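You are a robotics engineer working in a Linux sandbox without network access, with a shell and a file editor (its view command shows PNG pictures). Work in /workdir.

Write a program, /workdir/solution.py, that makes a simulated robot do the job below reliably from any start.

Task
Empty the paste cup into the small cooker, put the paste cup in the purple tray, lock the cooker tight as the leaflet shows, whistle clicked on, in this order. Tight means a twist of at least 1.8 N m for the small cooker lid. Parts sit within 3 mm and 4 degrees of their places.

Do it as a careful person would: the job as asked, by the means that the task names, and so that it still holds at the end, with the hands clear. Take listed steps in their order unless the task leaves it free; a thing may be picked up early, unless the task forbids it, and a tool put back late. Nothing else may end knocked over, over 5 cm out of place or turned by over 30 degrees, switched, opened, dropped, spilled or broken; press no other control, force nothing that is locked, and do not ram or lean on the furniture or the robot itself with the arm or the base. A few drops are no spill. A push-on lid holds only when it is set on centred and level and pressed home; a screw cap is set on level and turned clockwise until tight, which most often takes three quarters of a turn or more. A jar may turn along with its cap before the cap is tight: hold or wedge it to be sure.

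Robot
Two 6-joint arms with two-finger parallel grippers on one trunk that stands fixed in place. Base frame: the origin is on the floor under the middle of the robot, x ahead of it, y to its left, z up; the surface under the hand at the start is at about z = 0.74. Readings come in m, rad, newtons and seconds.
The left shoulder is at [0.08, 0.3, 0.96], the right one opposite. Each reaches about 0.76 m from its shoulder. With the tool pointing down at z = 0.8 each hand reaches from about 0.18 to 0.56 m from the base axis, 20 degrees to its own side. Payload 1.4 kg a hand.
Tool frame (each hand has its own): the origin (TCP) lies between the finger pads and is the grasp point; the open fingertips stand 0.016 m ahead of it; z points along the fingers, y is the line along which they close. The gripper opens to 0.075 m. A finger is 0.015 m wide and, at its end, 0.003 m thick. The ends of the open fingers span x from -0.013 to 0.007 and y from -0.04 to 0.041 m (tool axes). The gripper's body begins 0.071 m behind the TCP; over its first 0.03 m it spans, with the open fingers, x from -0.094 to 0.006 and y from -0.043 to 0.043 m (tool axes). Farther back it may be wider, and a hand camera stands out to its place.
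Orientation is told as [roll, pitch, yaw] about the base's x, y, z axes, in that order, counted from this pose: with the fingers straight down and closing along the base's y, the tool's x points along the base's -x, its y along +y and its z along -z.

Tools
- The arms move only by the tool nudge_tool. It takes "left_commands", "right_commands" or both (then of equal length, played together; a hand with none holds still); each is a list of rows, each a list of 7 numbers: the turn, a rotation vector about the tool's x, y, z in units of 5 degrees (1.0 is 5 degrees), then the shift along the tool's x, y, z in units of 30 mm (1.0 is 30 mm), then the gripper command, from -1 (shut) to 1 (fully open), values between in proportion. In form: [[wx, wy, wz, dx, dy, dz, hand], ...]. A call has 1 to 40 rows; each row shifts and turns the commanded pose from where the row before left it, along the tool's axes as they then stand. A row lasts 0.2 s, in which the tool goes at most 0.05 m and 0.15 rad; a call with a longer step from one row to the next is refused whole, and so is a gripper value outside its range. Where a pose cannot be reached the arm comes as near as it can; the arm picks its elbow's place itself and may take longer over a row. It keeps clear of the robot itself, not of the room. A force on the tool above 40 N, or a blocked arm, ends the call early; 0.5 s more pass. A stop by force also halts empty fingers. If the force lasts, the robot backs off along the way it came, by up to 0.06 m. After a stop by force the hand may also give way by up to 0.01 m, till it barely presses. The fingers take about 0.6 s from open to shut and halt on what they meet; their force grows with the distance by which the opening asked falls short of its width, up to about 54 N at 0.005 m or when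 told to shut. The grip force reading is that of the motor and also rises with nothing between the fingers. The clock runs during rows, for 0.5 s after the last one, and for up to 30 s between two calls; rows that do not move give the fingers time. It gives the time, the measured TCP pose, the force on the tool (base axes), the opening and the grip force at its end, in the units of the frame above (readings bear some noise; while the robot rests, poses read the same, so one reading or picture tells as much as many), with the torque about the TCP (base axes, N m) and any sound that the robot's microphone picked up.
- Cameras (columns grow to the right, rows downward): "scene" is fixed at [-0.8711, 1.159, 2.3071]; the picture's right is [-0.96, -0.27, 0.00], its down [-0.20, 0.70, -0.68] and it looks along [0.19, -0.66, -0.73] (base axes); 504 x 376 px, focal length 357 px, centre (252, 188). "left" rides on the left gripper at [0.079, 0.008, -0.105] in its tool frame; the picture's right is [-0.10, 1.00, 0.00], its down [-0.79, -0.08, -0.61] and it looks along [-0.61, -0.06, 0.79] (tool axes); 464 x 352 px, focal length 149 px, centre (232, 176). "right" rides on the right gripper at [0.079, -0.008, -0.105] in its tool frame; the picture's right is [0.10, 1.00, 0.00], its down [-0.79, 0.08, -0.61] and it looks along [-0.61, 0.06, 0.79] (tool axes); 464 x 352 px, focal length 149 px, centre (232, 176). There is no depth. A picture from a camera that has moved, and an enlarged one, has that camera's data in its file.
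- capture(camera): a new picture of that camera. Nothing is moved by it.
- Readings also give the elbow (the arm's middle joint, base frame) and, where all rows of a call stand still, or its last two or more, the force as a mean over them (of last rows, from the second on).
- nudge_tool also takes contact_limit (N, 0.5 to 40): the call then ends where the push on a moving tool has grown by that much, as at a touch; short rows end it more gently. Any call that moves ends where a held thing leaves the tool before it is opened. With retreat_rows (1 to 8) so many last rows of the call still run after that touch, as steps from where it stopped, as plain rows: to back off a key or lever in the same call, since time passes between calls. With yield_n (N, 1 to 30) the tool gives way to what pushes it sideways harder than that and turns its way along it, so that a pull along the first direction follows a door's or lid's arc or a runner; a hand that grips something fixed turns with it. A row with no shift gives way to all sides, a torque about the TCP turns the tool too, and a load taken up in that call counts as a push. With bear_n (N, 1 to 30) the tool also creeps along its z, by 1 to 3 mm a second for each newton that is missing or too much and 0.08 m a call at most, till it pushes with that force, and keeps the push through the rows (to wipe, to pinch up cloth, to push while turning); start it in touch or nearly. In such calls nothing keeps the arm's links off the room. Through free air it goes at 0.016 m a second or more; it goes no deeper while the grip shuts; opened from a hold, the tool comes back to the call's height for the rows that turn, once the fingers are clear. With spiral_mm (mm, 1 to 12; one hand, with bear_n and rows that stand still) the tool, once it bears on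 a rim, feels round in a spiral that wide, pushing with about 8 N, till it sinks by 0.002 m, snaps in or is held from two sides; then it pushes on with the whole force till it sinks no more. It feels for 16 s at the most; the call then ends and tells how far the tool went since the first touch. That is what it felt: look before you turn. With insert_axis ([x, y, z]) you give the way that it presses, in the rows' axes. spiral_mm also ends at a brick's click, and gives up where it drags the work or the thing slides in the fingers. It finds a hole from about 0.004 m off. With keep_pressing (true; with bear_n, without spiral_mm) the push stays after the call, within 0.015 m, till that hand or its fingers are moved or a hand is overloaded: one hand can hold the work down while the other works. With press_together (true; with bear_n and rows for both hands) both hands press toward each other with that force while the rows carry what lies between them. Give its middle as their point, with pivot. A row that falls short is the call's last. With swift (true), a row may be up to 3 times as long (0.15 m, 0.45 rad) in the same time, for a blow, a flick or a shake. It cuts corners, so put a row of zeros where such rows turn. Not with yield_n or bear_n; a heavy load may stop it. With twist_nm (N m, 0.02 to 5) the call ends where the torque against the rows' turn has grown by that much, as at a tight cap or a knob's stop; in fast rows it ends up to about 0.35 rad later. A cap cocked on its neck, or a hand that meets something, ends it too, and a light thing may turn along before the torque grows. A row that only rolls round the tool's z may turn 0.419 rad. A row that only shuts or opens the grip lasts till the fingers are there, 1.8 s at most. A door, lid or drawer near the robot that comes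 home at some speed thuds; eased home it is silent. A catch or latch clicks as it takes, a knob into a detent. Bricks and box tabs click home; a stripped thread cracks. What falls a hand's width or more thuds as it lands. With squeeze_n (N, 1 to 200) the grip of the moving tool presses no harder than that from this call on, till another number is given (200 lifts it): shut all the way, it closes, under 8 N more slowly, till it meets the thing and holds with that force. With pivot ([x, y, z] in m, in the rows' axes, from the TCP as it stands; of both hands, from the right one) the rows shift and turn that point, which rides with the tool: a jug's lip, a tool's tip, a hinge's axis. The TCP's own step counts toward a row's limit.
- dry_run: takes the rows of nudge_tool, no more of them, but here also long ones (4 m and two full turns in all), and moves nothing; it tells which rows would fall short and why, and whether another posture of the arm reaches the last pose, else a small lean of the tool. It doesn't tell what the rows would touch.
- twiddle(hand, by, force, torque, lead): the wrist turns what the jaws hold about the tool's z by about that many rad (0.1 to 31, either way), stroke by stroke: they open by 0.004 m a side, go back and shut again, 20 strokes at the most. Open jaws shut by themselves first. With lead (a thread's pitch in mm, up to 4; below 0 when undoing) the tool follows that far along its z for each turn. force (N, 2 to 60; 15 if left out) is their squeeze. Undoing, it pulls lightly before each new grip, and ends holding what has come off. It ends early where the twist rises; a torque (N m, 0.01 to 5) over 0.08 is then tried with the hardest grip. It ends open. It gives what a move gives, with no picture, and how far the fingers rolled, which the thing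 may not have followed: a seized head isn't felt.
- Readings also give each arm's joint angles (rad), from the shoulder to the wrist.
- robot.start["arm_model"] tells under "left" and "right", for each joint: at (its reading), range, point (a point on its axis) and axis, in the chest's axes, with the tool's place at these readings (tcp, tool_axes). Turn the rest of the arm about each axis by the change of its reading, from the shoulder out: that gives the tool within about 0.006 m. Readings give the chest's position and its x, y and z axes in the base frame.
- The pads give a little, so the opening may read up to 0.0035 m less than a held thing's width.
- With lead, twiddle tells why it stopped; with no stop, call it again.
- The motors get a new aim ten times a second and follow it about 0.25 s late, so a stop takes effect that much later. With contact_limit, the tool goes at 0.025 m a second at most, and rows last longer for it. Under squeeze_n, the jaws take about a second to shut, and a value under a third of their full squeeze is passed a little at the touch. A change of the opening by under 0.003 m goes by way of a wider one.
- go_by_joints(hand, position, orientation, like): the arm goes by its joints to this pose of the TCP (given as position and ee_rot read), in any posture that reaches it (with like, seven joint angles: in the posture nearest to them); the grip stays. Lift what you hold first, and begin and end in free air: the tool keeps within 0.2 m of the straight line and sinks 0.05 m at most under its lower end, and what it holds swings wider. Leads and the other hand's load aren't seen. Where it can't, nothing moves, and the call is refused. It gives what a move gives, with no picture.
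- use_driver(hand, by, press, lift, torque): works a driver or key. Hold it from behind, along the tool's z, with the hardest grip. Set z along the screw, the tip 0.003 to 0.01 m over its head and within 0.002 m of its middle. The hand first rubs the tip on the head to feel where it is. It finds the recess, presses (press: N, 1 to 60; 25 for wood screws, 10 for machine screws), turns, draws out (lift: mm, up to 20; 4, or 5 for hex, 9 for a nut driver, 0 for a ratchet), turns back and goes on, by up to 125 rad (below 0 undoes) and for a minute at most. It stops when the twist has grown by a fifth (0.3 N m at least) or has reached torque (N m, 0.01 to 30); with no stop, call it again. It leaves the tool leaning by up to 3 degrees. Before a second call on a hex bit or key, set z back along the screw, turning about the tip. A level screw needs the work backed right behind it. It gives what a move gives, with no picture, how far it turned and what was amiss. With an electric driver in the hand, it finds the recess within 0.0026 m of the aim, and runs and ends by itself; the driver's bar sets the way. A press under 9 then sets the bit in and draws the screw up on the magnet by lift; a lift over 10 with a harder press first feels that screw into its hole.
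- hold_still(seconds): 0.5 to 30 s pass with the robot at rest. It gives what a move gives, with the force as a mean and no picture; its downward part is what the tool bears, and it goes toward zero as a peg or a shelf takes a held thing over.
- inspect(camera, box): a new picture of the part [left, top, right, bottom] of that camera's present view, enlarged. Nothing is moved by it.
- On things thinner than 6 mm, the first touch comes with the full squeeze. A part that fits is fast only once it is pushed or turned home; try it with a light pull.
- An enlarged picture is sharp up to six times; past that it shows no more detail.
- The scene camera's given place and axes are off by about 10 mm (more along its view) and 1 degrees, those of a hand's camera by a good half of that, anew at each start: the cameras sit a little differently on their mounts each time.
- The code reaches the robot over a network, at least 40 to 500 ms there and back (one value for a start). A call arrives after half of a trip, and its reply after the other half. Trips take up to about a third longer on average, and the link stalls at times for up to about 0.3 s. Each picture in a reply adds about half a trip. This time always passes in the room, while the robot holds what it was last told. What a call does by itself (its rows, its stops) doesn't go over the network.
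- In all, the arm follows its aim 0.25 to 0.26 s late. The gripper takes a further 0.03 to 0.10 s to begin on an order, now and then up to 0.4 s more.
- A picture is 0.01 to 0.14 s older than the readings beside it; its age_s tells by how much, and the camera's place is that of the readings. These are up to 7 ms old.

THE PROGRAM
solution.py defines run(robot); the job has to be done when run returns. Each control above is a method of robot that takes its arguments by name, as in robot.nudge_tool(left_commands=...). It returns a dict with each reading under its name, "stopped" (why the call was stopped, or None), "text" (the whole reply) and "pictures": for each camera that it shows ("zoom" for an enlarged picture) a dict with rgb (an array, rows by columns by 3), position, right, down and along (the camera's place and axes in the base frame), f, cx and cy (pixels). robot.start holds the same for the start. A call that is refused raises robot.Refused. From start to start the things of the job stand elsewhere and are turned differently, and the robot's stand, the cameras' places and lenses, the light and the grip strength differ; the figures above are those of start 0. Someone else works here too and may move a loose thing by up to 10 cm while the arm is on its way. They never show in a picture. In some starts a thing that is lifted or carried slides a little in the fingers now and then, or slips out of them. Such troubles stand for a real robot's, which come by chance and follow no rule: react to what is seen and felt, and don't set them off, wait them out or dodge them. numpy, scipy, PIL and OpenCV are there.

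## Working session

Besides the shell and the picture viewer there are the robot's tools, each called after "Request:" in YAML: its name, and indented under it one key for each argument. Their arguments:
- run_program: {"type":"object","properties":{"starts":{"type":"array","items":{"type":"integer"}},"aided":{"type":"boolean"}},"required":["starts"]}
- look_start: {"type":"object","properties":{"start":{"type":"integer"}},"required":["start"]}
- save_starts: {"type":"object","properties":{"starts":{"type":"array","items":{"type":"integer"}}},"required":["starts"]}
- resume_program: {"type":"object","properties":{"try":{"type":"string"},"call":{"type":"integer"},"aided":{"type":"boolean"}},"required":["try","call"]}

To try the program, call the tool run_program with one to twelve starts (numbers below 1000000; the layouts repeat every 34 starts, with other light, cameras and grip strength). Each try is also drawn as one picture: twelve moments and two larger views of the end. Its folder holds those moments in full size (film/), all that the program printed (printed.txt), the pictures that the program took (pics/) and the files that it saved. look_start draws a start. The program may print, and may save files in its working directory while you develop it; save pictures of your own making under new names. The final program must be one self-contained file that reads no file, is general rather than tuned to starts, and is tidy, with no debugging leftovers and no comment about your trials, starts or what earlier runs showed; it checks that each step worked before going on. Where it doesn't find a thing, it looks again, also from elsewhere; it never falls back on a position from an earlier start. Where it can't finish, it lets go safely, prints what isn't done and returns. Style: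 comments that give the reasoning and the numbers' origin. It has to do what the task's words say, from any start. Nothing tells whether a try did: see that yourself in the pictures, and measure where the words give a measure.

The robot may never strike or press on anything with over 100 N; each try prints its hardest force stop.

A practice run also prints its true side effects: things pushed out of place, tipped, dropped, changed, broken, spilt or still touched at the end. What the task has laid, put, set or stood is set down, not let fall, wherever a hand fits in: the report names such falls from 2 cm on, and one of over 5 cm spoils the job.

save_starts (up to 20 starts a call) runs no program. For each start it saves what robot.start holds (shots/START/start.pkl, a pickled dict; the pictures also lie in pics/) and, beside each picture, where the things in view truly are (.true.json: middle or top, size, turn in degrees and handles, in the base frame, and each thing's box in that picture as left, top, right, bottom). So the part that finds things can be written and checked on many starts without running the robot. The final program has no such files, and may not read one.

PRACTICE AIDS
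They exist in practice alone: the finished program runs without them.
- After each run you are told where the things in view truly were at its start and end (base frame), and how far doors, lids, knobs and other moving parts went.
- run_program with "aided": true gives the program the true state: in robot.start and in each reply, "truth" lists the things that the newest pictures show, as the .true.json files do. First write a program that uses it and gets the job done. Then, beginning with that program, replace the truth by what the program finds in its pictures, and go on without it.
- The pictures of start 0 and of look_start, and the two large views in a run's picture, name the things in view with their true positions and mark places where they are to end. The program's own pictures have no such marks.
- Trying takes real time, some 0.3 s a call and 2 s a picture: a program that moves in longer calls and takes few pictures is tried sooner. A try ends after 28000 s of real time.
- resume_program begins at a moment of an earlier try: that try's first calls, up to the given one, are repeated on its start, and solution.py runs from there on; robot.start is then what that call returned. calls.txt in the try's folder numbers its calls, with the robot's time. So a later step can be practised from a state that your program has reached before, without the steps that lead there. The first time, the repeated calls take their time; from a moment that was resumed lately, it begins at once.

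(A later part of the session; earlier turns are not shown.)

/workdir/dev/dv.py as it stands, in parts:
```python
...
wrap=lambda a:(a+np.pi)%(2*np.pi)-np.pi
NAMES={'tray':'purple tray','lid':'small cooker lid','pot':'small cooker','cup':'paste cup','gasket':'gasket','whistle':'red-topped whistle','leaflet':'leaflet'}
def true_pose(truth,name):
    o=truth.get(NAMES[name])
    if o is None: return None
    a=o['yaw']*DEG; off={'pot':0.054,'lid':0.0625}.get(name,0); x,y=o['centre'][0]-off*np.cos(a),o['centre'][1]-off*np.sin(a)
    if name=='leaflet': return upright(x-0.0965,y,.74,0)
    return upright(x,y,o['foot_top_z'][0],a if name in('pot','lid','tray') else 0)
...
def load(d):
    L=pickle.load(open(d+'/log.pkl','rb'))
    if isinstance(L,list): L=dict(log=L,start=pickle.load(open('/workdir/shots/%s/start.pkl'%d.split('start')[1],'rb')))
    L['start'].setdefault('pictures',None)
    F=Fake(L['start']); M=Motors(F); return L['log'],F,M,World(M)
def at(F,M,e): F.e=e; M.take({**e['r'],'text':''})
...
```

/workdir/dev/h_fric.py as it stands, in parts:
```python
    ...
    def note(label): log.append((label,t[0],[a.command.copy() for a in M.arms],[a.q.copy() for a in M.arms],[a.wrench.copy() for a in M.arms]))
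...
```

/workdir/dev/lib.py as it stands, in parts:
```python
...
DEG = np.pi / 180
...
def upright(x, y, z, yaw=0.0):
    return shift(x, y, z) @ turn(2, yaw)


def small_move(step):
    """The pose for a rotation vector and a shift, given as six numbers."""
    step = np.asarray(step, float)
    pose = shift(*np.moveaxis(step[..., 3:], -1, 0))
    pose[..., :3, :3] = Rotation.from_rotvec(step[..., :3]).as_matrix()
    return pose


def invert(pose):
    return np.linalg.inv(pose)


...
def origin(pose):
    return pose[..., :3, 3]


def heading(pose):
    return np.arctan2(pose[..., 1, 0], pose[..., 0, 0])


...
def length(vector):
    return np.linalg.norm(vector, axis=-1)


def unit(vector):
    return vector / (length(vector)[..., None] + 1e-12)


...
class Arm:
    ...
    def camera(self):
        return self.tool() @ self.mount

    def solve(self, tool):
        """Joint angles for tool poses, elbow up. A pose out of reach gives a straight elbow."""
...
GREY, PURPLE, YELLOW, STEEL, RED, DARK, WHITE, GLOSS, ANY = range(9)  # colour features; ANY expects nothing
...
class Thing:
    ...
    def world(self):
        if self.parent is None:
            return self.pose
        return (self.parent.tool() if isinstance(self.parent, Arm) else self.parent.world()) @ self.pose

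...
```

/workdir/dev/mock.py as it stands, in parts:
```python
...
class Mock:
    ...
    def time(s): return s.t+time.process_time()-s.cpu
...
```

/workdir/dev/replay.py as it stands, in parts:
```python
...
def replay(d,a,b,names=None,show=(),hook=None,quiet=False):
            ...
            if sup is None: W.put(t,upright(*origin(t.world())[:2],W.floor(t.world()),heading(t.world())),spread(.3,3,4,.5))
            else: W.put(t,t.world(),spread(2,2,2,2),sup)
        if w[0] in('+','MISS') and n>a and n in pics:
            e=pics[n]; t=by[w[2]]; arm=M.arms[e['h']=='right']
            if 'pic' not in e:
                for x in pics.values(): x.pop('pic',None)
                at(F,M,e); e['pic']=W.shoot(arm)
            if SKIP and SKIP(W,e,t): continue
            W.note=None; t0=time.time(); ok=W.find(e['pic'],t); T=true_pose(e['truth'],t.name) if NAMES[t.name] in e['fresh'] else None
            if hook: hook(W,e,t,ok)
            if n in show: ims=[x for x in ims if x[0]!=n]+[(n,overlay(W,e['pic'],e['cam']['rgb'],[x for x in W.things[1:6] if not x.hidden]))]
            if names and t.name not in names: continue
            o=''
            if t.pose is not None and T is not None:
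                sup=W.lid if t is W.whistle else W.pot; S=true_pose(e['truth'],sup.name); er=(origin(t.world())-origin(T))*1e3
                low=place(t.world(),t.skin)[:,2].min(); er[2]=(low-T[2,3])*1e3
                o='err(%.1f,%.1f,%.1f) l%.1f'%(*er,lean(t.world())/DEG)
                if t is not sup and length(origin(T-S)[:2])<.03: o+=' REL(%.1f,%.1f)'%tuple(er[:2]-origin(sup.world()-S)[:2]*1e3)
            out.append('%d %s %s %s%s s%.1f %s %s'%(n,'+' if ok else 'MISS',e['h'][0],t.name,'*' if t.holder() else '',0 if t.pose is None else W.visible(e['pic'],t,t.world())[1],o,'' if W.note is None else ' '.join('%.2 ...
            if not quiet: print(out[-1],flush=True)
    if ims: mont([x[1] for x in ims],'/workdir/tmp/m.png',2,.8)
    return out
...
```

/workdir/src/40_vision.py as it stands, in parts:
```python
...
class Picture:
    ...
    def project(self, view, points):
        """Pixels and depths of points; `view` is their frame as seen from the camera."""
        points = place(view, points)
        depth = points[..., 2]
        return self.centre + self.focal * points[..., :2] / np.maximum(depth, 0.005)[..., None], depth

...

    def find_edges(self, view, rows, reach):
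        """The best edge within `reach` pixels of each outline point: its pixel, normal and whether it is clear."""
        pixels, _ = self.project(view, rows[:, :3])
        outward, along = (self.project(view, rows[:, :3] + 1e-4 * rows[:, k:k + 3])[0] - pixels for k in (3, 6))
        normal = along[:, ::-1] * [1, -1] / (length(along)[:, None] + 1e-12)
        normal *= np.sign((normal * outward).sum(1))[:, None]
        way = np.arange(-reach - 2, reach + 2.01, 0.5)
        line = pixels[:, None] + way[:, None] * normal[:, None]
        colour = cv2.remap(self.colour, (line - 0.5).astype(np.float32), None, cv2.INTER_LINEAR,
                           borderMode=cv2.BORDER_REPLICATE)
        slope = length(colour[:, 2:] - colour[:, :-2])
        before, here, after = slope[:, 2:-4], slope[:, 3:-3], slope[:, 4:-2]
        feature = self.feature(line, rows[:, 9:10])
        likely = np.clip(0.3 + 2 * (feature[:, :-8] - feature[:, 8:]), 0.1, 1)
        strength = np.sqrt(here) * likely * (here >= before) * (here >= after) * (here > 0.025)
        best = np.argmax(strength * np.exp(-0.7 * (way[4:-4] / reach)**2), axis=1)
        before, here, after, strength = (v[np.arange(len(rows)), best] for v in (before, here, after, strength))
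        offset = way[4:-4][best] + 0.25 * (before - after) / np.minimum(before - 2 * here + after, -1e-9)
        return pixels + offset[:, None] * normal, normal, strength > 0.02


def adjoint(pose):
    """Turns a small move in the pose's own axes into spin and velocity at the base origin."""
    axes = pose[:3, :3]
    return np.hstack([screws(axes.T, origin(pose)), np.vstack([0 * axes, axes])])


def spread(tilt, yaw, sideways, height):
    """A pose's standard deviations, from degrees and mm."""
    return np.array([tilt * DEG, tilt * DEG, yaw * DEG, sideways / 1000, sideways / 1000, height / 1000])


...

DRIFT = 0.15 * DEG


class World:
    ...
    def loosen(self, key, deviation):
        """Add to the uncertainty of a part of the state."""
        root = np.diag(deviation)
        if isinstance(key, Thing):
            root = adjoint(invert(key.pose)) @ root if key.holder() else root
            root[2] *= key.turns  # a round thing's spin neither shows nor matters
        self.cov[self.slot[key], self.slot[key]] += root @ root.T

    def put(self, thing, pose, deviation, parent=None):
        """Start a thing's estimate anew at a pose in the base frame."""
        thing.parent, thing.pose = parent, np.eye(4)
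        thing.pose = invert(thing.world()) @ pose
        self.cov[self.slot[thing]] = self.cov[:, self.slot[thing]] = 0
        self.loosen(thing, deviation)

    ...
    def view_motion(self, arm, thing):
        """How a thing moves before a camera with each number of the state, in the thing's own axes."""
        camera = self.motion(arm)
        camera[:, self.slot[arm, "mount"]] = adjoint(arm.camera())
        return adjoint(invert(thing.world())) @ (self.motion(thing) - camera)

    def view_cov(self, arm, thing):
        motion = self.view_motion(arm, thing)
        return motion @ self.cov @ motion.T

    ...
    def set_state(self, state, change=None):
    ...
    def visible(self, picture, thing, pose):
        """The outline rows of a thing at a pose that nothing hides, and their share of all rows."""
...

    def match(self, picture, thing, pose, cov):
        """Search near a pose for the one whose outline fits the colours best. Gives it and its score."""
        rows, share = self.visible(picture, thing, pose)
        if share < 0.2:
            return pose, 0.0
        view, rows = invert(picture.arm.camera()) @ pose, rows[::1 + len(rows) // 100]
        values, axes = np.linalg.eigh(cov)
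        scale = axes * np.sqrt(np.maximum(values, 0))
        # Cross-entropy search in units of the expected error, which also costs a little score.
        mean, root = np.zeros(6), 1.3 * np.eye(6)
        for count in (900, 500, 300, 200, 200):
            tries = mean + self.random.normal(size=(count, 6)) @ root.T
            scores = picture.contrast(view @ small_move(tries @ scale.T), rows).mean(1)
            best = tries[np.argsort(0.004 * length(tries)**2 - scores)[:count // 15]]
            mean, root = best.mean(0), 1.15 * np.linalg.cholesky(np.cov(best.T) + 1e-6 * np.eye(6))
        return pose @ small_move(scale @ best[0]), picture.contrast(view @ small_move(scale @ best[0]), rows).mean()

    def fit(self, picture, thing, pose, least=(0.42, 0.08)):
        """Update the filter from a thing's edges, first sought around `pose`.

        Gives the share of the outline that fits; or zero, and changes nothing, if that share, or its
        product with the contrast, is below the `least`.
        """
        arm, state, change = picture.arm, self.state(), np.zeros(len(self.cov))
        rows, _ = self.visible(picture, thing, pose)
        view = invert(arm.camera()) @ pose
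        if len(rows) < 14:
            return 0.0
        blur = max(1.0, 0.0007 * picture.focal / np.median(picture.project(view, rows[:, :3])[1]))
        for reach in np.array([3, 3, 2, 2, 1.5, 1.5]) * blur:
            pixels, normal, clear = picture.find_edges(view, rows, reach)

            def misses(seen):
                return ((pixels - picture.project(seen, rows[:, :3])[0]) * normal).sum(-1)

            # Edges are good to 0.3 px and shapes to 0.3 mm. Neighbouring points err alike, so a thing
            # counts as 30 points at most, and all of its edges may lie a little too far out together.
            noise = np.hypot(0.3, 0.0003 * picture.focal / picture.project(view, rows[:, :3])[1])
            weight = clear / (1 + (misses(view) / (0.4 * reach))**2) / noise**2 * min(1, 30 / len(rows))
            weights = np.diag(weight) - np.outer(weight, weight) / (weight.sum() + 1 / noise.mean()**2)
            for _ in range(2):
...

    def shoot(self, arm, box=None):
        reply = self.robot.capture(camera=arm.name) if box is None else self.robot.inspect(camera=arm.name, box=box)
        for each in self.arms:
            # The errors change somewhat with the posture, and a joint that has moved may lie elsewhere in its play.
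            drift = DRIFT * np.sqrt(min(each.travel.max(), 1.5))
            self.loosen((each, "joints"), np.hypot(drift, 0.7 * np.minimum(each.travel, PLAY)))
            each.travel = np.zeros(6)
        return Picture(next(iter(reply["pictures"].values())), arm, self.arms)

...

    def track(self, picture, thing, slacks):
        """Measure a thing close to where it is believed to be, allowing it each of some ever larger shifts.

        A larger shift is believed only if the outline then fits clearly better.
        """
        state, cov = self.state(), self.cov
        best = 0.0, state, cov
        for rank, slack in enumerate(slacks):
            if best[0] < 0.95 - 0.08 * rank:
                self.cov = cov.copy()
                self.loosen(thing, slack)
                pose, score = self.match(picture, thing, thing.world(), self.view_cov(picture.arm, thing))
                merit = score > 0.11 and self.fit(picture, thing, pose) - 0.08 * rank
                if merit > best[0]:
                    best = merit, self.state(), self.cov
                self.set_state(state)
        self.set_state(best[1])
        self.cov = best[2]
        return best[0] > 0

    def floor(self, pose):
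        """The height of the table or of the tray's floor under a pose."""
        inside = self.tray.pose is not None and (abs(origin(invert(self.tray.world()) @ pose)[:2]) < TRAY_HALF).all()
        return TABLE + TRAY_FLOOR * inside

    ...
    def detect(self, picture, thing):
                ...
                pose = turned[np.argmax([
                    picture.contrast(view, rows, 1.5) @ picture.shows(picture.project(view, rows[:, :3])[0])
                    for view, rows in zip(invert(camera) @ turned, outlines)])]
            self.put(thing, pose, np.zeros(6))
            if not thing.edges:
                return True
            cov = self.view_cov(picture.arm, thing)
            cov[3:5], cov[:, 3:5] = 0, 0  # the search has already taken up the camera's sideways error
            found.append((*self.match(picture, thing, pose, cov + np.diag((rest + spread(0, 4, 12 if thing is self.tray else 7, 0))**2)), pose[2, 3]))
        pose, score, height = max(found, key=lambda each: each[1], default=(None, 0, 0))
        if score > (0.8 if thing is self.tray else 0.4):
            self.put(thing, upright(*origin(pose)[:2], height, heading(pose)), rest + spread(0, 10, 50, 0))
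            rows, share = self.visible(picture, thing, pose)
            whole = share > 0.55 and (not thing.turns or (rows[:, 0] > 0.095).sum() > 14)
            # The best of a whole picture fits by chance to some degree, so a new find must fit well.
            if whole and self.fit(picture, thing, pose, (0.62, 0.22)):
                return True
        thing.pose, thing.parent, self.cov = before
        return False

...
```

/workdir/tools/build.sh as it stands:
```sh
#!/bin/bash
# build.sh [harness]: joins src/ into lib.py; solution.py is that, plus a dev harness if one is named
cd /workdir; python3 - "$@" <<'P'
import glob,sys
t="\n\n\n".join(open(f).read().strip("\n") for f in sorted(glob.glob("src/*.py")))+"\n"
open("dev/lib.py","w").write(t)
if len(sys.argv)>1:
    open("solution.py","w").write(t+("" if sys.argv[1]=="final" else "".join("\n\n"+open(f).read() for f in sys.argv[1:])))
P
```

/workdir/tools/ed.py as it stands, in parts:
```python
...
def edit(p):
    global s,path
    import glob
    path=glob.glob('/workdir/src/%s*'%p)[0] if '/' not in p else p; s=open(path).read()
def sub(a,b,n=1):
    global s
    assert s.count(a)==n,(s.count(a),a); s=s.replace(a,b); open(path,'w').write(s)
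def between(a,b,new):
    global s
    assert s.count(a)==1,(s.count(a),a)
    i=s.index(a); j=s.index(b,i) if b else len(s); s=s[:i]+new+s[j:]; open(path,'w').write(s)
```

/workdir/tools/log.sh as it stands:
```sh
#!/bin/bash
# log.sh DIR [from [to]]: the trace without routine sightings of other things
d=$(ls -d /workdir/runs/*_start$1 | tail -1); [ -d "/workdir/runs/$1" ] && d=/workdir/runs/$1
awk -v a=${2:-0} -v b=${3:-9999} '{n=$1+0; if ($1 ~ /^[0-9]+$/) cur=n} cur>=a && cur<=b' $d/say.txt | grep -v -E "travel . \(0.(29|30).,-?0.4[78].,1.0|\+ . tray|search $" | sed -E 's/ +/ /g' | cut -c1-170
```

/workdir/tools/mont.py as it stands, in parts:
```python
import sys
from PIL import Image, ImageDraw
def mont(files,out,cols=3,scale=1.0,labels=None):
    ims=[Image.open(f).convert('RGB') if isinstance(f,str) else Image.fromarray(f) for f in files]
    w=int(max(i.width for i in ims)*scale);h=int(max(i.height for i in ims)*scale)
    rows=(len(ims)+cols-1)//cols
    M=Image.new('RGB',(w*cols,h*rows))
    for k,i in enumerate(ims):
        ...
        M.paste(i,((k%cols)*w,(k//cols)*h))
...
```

View /workdir/tmp/m.png

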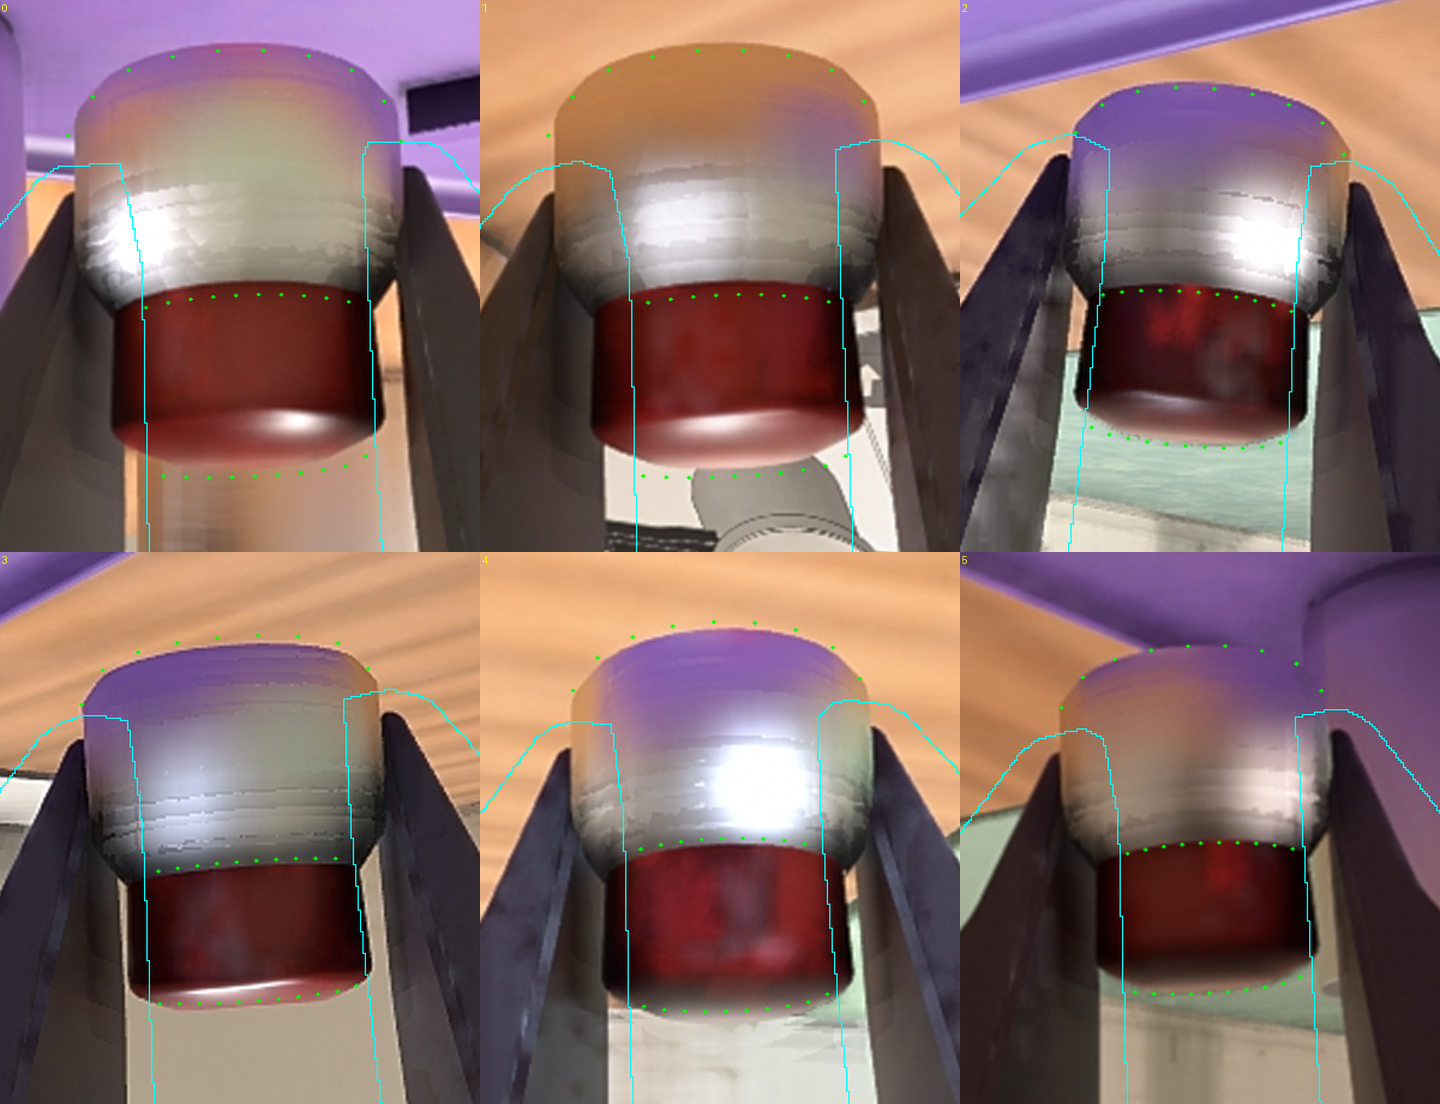

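```bash
cd /workdir && cat > tmp/f5.py <<'E'
# changes in the truth of things that are not near a hand's grasp
import sys,glob; sys.path[:0]=['/workdir/dev']
from dv import *
for d in sorted(glob.glob('/workdir/runs/029_start*')):
    log,F,M,W=load(d); last={}; out=[]
    for e in log:
        at(F,M,e)
        for k,nme in NAMES.items():
            if nme not in e['fresh'] or k=='leaflet': continue
            T=true_pose(e['truth'],k)
            if k in last and k in('pot','tray'):
                n0,T0=last[k]; dd=origin(T-T0)*1e3
                if length(dd)>2.5: out.append('%s %d-%d (%.0f,%.0f,%.0f)y%.0f'%(k,n0,e['n'],*dd,wrap(heading(T)-heading(T0))/DEG))
            last[k]=(e['n'],T)
    print(d[-11:],'; '.join(out))
E
python3 tmp/f5.py; tools/log.sh 029_start1 96 110 2>/dev/null | grep pot | cut -c1-140
```

```text
/029_start0 pot 121-125 (-1,-3,0)y-2; pot 125-143 (-7,-9,0)y-11; pot 147-169 (-5,-1,0)y-1
/029_start1 pot 101-105 (-5,5,0)y4; pot 375-379 (2,4,0)y-4
029_start14 
029_start22 pot 154-158 (-1,-3,0)y-2; pot 158-175 (-12,-14,0)y-14; pot 186-192 (-27,-13,-17)y24; pot 193-198 (-249,-268,51)y-37; pot 210-215 (13,-6,-3)y0; pot 242-247 (2,-2,4)y1; pot 274-277 (142,-64,-32)y22; pot 278-285 (30,1,7)y-18; pot 286-292 (24,-8,0)y9
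/029_start3 
/029_start5 pot 95-99 (-0,-3,0)y-3; pot 99-120 (-3,-3,0)y1; tray 137-145 (-3,-11,0)y-1
/029_start6 pot 125-143 (-11,-14,0)y-14; pot 146-165 (-0,-4,0)y4; pot 165-187 (-5,-0,0)y-5
/029_start9 pot 110-131 (-6,-9,0)y-9; pot 135-157 (-6,-3,0)y-1
 96 256.4 + r pot s0.8 at(0.4336,-0.0666,0.7397)y0.6 l0.2 err(-0.4,1.3,-0.3)y-0.4 0.68/0.86 0.96/0.81 !0
 97 256.4 + l pot s0.5 at(0.4335,-0.0672,0.7397)y0.4 l0.2 err(-0.5,0.8,-0.3)y-0.6 0.65/0.80 0.79/0.35 !2
100 261.4 + r pot s0.7 at(0.4336,-0.0670,0.7397)y0.6 l0.2 err(-0.4,1.0,-0.3)y-0.4 0.62/0.81 0.96/0.81 !0
101 261.4 + l pot s0.5 at(0.4335,-0.0670,0.7397)y0.5 l0.2 err(-0.5,0.9,-0.3)y-0.5 0.76/0.82 0.96/0.34 !1
102 266.1 release gasket pot
105 270.5 + r pot s0.7 at(0.4282,-0.0624,0.7398)y5.3 l0.5 err(-1.0,0.4,-0.2)y0.3 0.77/0.85 0.98/0.83 !4
106 270.5 + l pot s0.5 at(0.4284,-0.0626,0.7399)y5.4 l0.3 err(-0.9,0.1,-0.1)y0.4 0.86/1.12 0.98/0.60 !14
110 284.5 + r pot s0.6 at(0.4279,-0.0624,0.7399)y5.5 l0.4 err(-1.3,0.3,-0.1)y0.5 0.91/0.78 0.98/0.61 !2
```

```bash
cd /workdir && cp -r src old/src_d && cat tools/ed.py && cat > tmp/p1.py <<'E'
from ed import *
edit('40')
between('    def find_edges(self, view, rows, reach):','\n\ndef adjoint',
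'''    def find_edges(self, view, rows, reach, count):
        """The clearest edges that cross the outline's normals within `reach` pixels.

        Gives the outline's pixels and normals, and for each edge its offset and a quality from 0 to 1.
        """
        pixels, _ = self.project(view, rows[:, :3])
        outward, along = (self.project(view, rows[:, :3] + 1e-4 * rows[:, k:k + 3])[0] - pixels for k in (3, 6))
        along = unit(along)
        normal = along[:, ::-1] * [1, -1]
        normal *= np.sign((normal * outward).sum(1))[:, None]
        way = np.arange(-reach - 2, reach + 2.01, 0.5)
        line = pixels[:, None] + way[:, None] * normal[:, None]
        # Three lines side by side calm the grain and blur the edges that run askew.
        colour = np.mean([cv2.remap(self.colour, (line + side * along[:, None] - 0.5).astype(np.float32), None,
                                    cv2.INTER_LINEAR, borderMode=cv2.BORDER_REPLICATE) for side in (-1.5, 0, 1.5)], 0)
        slope = length(colour[:, 2:] - colour[:, :-2])
        before, here, after = slope[:, 2:-4], slope[:, 3:-3], slope[:, 4:-2]
        feature = self.feature(line, rows[:, 9:10])
        likely = np.clip(0.35 + 0.25 * (rows[:, 9:10] == ANY) + 2 * (feature[:, :-8] - feature[:, 8:]), 0.1, 1)
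        quality = np.minimum(np.sqrt(here / 0.06), 1) * likely * (here >= np.maximum(before, after)) * (here > 0.015)
        offset = way[4:-4] + 0.25 * (before - after) / np.minimum(before - 2 * here + after, -1e-9)
        best = np.argsort(-quality, axis=1)[:, :count]
        return pixels, normal, *(np.take_along_axis(values, best, 1) for values in (offset, quality))

    def slopes(self, view, rows, normal):
        """How many pixels each outline point goes along its normal for small moves of the thing."""
        pixels, _ = self.project(view @ small_move(1e-6 * np.eye(7, 6)), rows[:, :3])
        return ((pixels[:6] - pixels[6]) * normal).sum(-1).T / 1e-6

    def noise(self, view, rows):
        """The expected miss of each outline point in pixels: edges are good to 0.3 px, and shapes to 0.3 mm."""
        return np.hypot(0.3, 0.0003 * self.focal / self.project(view, rows[:, :3])[1])


def nearest(offset, quality, guess, width):
    """For guessed offsets of the outline points: the edge that suits each best, and how well it does."""
    suits = quality * np.exp(-0.5 * ((offset - guess[..., None]) / width[:, None])**2)
    return offset[np.arange(len(offset)), suits.argmax(-1)], suits.max(-1)
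''')
between('    def match(self, picture, thing, pose, cov):','    def shoot(',
'''    def match(self, picture, thing, pose, cov):
        """Search near a pose for the one whose outline lies on edges best. Gives it and its log likelihood."""
        values, axes = np.linalg.eigh(cov)
        scale, best = axes * np.sqrt(np.maximum(values, 0)), np.zeros(6)  # moves count in units of the expected error
        for scatter in (1.2, 0.3):
            moved = pose @ small_move(scale @ best)
            rows, share = self.visible(picture, thing, moved)
            if share < 0.2:
                return pose, 0.0
            view, rows = invert(picture.arm.camera()) @ moved, rows[::1 + len(rows) // 150]
            noise, slopes = picture.noise(view, rows), picture.slopes(view, rows, picture.find_edges(view, rows, 1, 1)[1])
            slopes = slopes @ scale
            reach = min(2.5 * scatter * length(slopes).max() + 3 * noise.max(), 60)
            offset, quality = picture.find_edges(view, rows, reach, 8)[2:]
            offset = offset + (slopes @ best)[:, None]
            # Many random starts are drawn onto the nearest edges, and the worse half is dropped each time.
            tries = best + scatter * np.insert(self.random.normal(size=(511, 6)), 0, 0, axis=0)
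            for count, wide in zip((128, 64, 32, 16, 8, 4, 2, 1), (5, 4, 3, 3, 2, 2, 1.6, 1.6)):
                width = wide * noise + 0.02 * (wide - 1.6) * reach
                target, suits = nearest(offset, quality, tries @ slopes.T, width)
                scores = EVIDENCE * suits.mean(1) - length(tries)**2 / 2
                keep = np.argsort(-scores)[:count]
                pull = slopes.T * (EVIDENCE / len(rows) * suits[keep] / width**2)[:, None]
                tries = np.linalg.solve(np.eye(6) + pull @ slopes, pull @ target[keep, :, None])[..., 0]
            best = tries[0]
        return pose @ small_move(scale @ best), scores.max()

    def fit(self, picture, thing, pose, least=(0.42, 0.08)):
        """Update the filter from the edges along a thing's outline at `pose`.

        Gives the share of the outline that fits; or zero, and changes nothing, if that share, or its
        product with the contrast, is below the `least`.
        """
        arm, state, change = picture.arm, self.state(), np.zeros(len(self.cov))
        rows, _ = self.visible(picture, thing, pose)
        view = invert(arm.camera()) @ pose
        if len(rows) < 14:
            return 0.0
        noise = picture.noise(view, rows)
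        for _ in range(3):
            pixels, normal, offset, quality = picture.find_edges(view, rows, 5 * noise.max(), 4)
            offset, suits = nearest(offset, quality, 0 * noise, 2 * noise)
            pixels = pixels + offset[:, None] * normal
            # Neighbouring points err alike, so a thing counts as 30 points at most, and all of its edges
            # may lie a little too far out together.
            weight = suits / noise**2 * min(1, 30 / len(rows))
            weights = np.diag(weight) - np.outer(weight, weight) / (weight.sum() + 1 / noise.mean()**2)
            for _ in range(2):
                view = invert(arm.camera()) @ thing.world()
                misses = ((pixels - picture.project(view, rows[:, :3])[0]) * normal).sum(1)
                slopes = picture.slopes(view, rows, normal) @ self.view_motion(arm, thing)
                gain = np.linalg.solve(np.eye(len(change)) + self.cov @ slopes.T @ weights @ slopes, self.cov)
                change = gain @ slopes.T @ weights @ (misses + slopes @ change)
                self.set_state(state, change)
            view = invert(arm.camera()) @ thing.world()
        # Body and handle must each fit, else a thing that was turned would pass for unchanged.
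        support, contrast = (suits > 0.05) & (abs(offset) < 2.5 * noise), picture.contrast(view, rows)
        far = (length(rows[:, :2]) > 0.095) & thing.turns
        fits = all(support[part].mean() > least[0] and support[part].mean() * contrast[part].mean() > least[1]
                   for part in (far, ~far) if part.sum() > 10)
        surprise = change @ np.linalg.pinv(self.cov, hermitian=True, rcond=1e-12) @ change
        self.note = [(round(support[part].mean(), 2), round(contrast[part].mean(), 2)) for part in (~far, far) if part.sum() > 10], round(surprise)
        if not fits or surprise > 40:  # six free numbers should give about 6
            self.set_state(state)
            return 0.0
        self.cov = (gain + gain.T) / 2
        return support.mean()

''')
between('    def track(self, picture, thing, slacks):','    def floor(',
'''    def track(self, picture, thing, slacks):
        """Measure a thing close to where it is believed to be, allowing it each of some ever larger shifts.

        A larger shift is believed only if the outline then fits clearly better.
        """
        cov, options = self.cov, []
        for rank, slack in enumerate(slacks):
            self.cov = cov.copy()
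            self.loosen(thing, slack)
            pose, score = self.match(picture, thing, thing.world(), self.view_cov(picture.arm, thing))
            options.append((score - DOUBT * rank, pose, self.cov))
        self.scores = [round(option[0] + DOUBT * rank) for rank, option in enumerate(options)]
        for _, pose, self.cov in sorted(options, key=lambda option: -option[0])[:1]:
            if self.fit(picture, thing, pose):
                return True
        self.cov = cov
        return False

''')
sub('DRIFT = 0.15 * DEG\n','''DRIFT = 0.15 * DEG  # of a joint's error over a move of one rad, as the cameras measure it
EVIDENCE = 60.0  # the log likelihood of an outline that lies on clear edges all round
DOUBT = 5.0  # and what must be gained before a thing is believed to have shifted
''')
between("            found.append((*self.match(picture","            self.put(thing, upright(*origin(pose)[:2], height",
'''            cov += np.diag((rest + spread(0, 4, 12 if thing is self.tray else 7, 0))**2)
            matched, _ = self.match(picture, thing, pose, cov)
            rows, share = self.visible(picture, thing, matched)
            if share > 0.2:
                found.append((matched, picture.contrast(invert(camera) @ matched, rows).mean(), pose[2, 3]))
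        pose, score, height = max(found, key=lambda each: each[1], default=(None, 0, 0))
        if score > (0.8 if thing is self.tray else 0.35):
''')
E
PYTHONPATH=tools python3 tmp/p1.py && tools/build.sh && sed -n '/def detect/,/def find/p' src/40_vision.py | tail -24
```

```text
s=path=None
def edit(p):
    global s,path
    import glob
    path=glob.glob('/workdir/src/%s*'%p)[0] if '/' not in p else p; s=open(path).read()
def sub(a,b,n=1):
    global s
    assert s.count(a)==n,(s.count(a),a); s=s.replace(a,b); open(path,'w').write(s)
def between(a,b,new):
    global s
    assert s.count(a)==1,(s.count(a),a)
    i=s.index(a); j=s.index(b,i) if b else len(s); s=s[:i]+new+s[j:]; open(path,'w').write(s)
                    picture.contrast(view, rows, 1.5) @ picture.shows(picture.project(view, rows[:, :3])[0])
                    for view, rows in zip(invert(camera) @ turned, outlines)])]
            self.put(thing, pose, np.zeros(6))
            if not thing.edges:
                return True
            cov = self.view_cov(picture.arm, thing)
            cov[3:5], cov[:, 3:5] = 0, 0  # the search has already taken up the camera's sideways error
            cov += np.diag((rest + spread(0, 4, 12 if thing is self.tray else 7, 0))**2)
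            matched, _ = self.match(picture, thing, pose, cov)
            rows, share = self.visible(picture, thing, matched)
            if share > 0.2:
                found.append((matched, picture.contrast(invert(camera) @ matched, rows).mean(), pose[2, 3]))
        pose, score, height = max(found, key=lambda each: each[1], default=(None, 0, 0))
        if score > (0.8 if thing is self.tray else 0.35):
            self.put(thing, upright(*origin(pose)[:2], height, heading(pose)), rest + spread(0, 10, 50, 0))
            rows, share = self.visible(picture, thing, pose)
            whole = share > 0.55 and (not thing.turns or (rows[:, 0] > 0.095).sum() > 14)
            # The best of a whole picture fits by chance to some degree, so a new find must fit well.
            if whole and self.fit(picture, thing, pose, (0.62, 0.22)):
                return True
        thing.pose, thing.parent, self.cov = before
        return False

    def find(self, picture, thing):
```

```bash
cd /workdir && python3 - <<'E'
import sys; sys.path.insert(0,'tools')
from ed import *
edit('/workdir/dev/replay.py')
sub("W.note=None; t0=time.time();","W.note=None; W.scores=''; t0=time.time();")
sub("' !%d'%W.note[1]))","' !%d'%W.note[1])+' %s %.1fs'%(W.scores,time.time()-t0))")
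E
(python3 dev/replay.py 029_start14 67 104 lid,pot,gasket -v 78,100,103 > tmp/a.txt &  python3 dev/replay.py 029_start9 157 197 lid,whistle > tmp/b.txt; wait); cat tmp/a.txt; echo; cat tmp/b.txt
```

```text
69 + r lid s0.7 err(4.6,2.3,-0.7) l0.1 0.95/0.77 0.90/0.74 !4 [41, 43] 0.8s
71 + r lid s0.6 err(5.2,1.8,-0.6) l0.1 0.91/0.72 1.00/0.69 !4 [40, 42] 0.6s
78 + l lid* s0.7 err(3.8,4.4,2.4) l1.3 0.94/0.84 1.00/0.19 !1 [32, 32, 31] 0.6s
85 + r lid s0.9 err(6.8,2.6,-0.1) l0.1 1.00/0.93 0.96/0.84 !0 [48, 48] 0.3s
88 + r lid s0.4 err(5.9,3.0,-0.1) l0.1 1.00/1.01 0.95/1.09 !4 [53] 0.3s
90 + r lid s0.5 err(5.7,3.1,-0.2) l0.1 0.93/0.95 1.00/0.54 !2 [38, 38] 0.3s
99 + l pot s0.3 err(0.2,3.3,-0.5) l0.1 0.81/0.85 !2 [35] 0.3s
99 + l gasket s0.4 err(2.1,2.0,-0.5) l0.5 REL(1.6,-1.5) 0.94/0.70 !8 [41] 0.3s
100 + l lid* s0.7 err(0.6,3.5,4.9) l1.1 REL(0.4,0.0) 0.82/0.65 0.71/0.17 !2 [27, 27, 27] 0.8s
103 + l pot s0.2 err(0.3,3.2,-0.5) l0.1 0.77/0.25 !11 [28] 0.4s
103 + l lid* s0.7 err(1.0,4.4,0.7) l1.0 REL(0.5,1.1) 0.87/0.70 0.66/0.20 !2 [28, 29, 29] 0.6s

159 MISS l lid s0.6 err(3.8,8.6,-0.4) l0.2 REL(0.4,-1.8) 0.71/0.26 0.60/0.08 !1 [19, 20] 0.4s
159 + l whistle s0.9 err(-2.1,2.5,0.2) l0.4 0.91/0.79 !2 [24, 35] 0.3s
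161 + l whistle s0.9 err(-2.0,2.6,0.2) l0.6 1.00/0.78 !1 [45, 46] 0.2s
165 + l whistle* s0.5 err(-3.2,2.8,-2.5) l1.4 1.00/0.68 !0 [39, 40, 33] 0.4s
168 + r lid s0.9 err(3.1,8.3,-0.6) l0.4 REL(0.6,-1.6) 0.84/0.59 0.78/0.63 !1 [28, 28] 0.6s
169 + l whistle* s0.5 err(-0.6,3.7,-0.6) l0.5 1.00/0.71 !0 [38, 29, 37] 0.3s
177 + l lid s0.5 err(3.3,8.0,-0.7) l0.2 REL(0.7,-1.7) 0.82/0.58 0.96/0.69 !4 [29, 31] 0.4s
177 + l whistle s1.0 err(0.8,7.8,-0.0) l0.0 0.90/0.62 !1 [37, 37] 0.3s
180 + r whistle s0.9 err(-1.1,1.8,-0.2) l0.3 0.94/0.85 !2 [31, 39] 0.3s
182 + r whistle s0.9 err(-0.9,1.8,-0.4) l0.6 0.98/0.85 !1 [41, 43] 0.2s
186 + r whistle* s0.5 err(-0.4,1.8,-0.4) l0.9 1.00/0.65 !0 [37, 29, 38] 0.3s
189 + l lid s0.8 err(2.6,6.1,-0.1) l0.2 REL(0.5,-2.0) 0.75/0.61 0.55/0.54 !4 [25, 26] 0.5s
190 + r whistle* s0.5 err(0.6,2.6,-0.5) l3.3 REL(-2.1,-3.5) 1.00/0.68 !0 [38, 27, 35] 0.3s
192 + l lid s0.8 err(3.0,6.1,0.0) l0.3 REL(0.8,-1.9) 0.96/0.63 0.82/0.46 !2 [33, 34] 0.4s
192 MISS l whistle* s0.0 err(1.3,2.6,-0.4) l4.8 REL(-1.7,-3.5)  [0, 0, 0] 0.1s
193 + r lid s0.4 err(2.9,5.8,0.1) l0.2 REL(0.8,-2.2) 0.92/0.44 !3 [25] 0.1s
193 + r whistle* s0.5 err(0.4,5.9,0.3) l4.8 REL(-2.5,0.1) 1.00/0.64 !0 [36, 26, 36] 0.2s
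196 + l lid s0.8 err(2.9,5.7,0.1) l0.2 REL(0.7,-2.3) 0.95/0.63 0.90/0.44 !0 [34, 34] 0.3s
196 MISS l whistle* s0.0 err(3.5,6.1,1.4) l9.8 REL(0.6,0.3)  [0, 0, 0] 0.0s
197 + r lid s0.4 err(2.4,5.7,0.0) l0.2 REL(0.5,-2.2) 0.74/0.41 !4 [21] 0.2s
197 + r whistle* s0.5 err(3.5,6.0,0.9) l9.6 REL(1.1,0.3) 1.00/0.61 !0 [37, 28, 37] 0.2s
```

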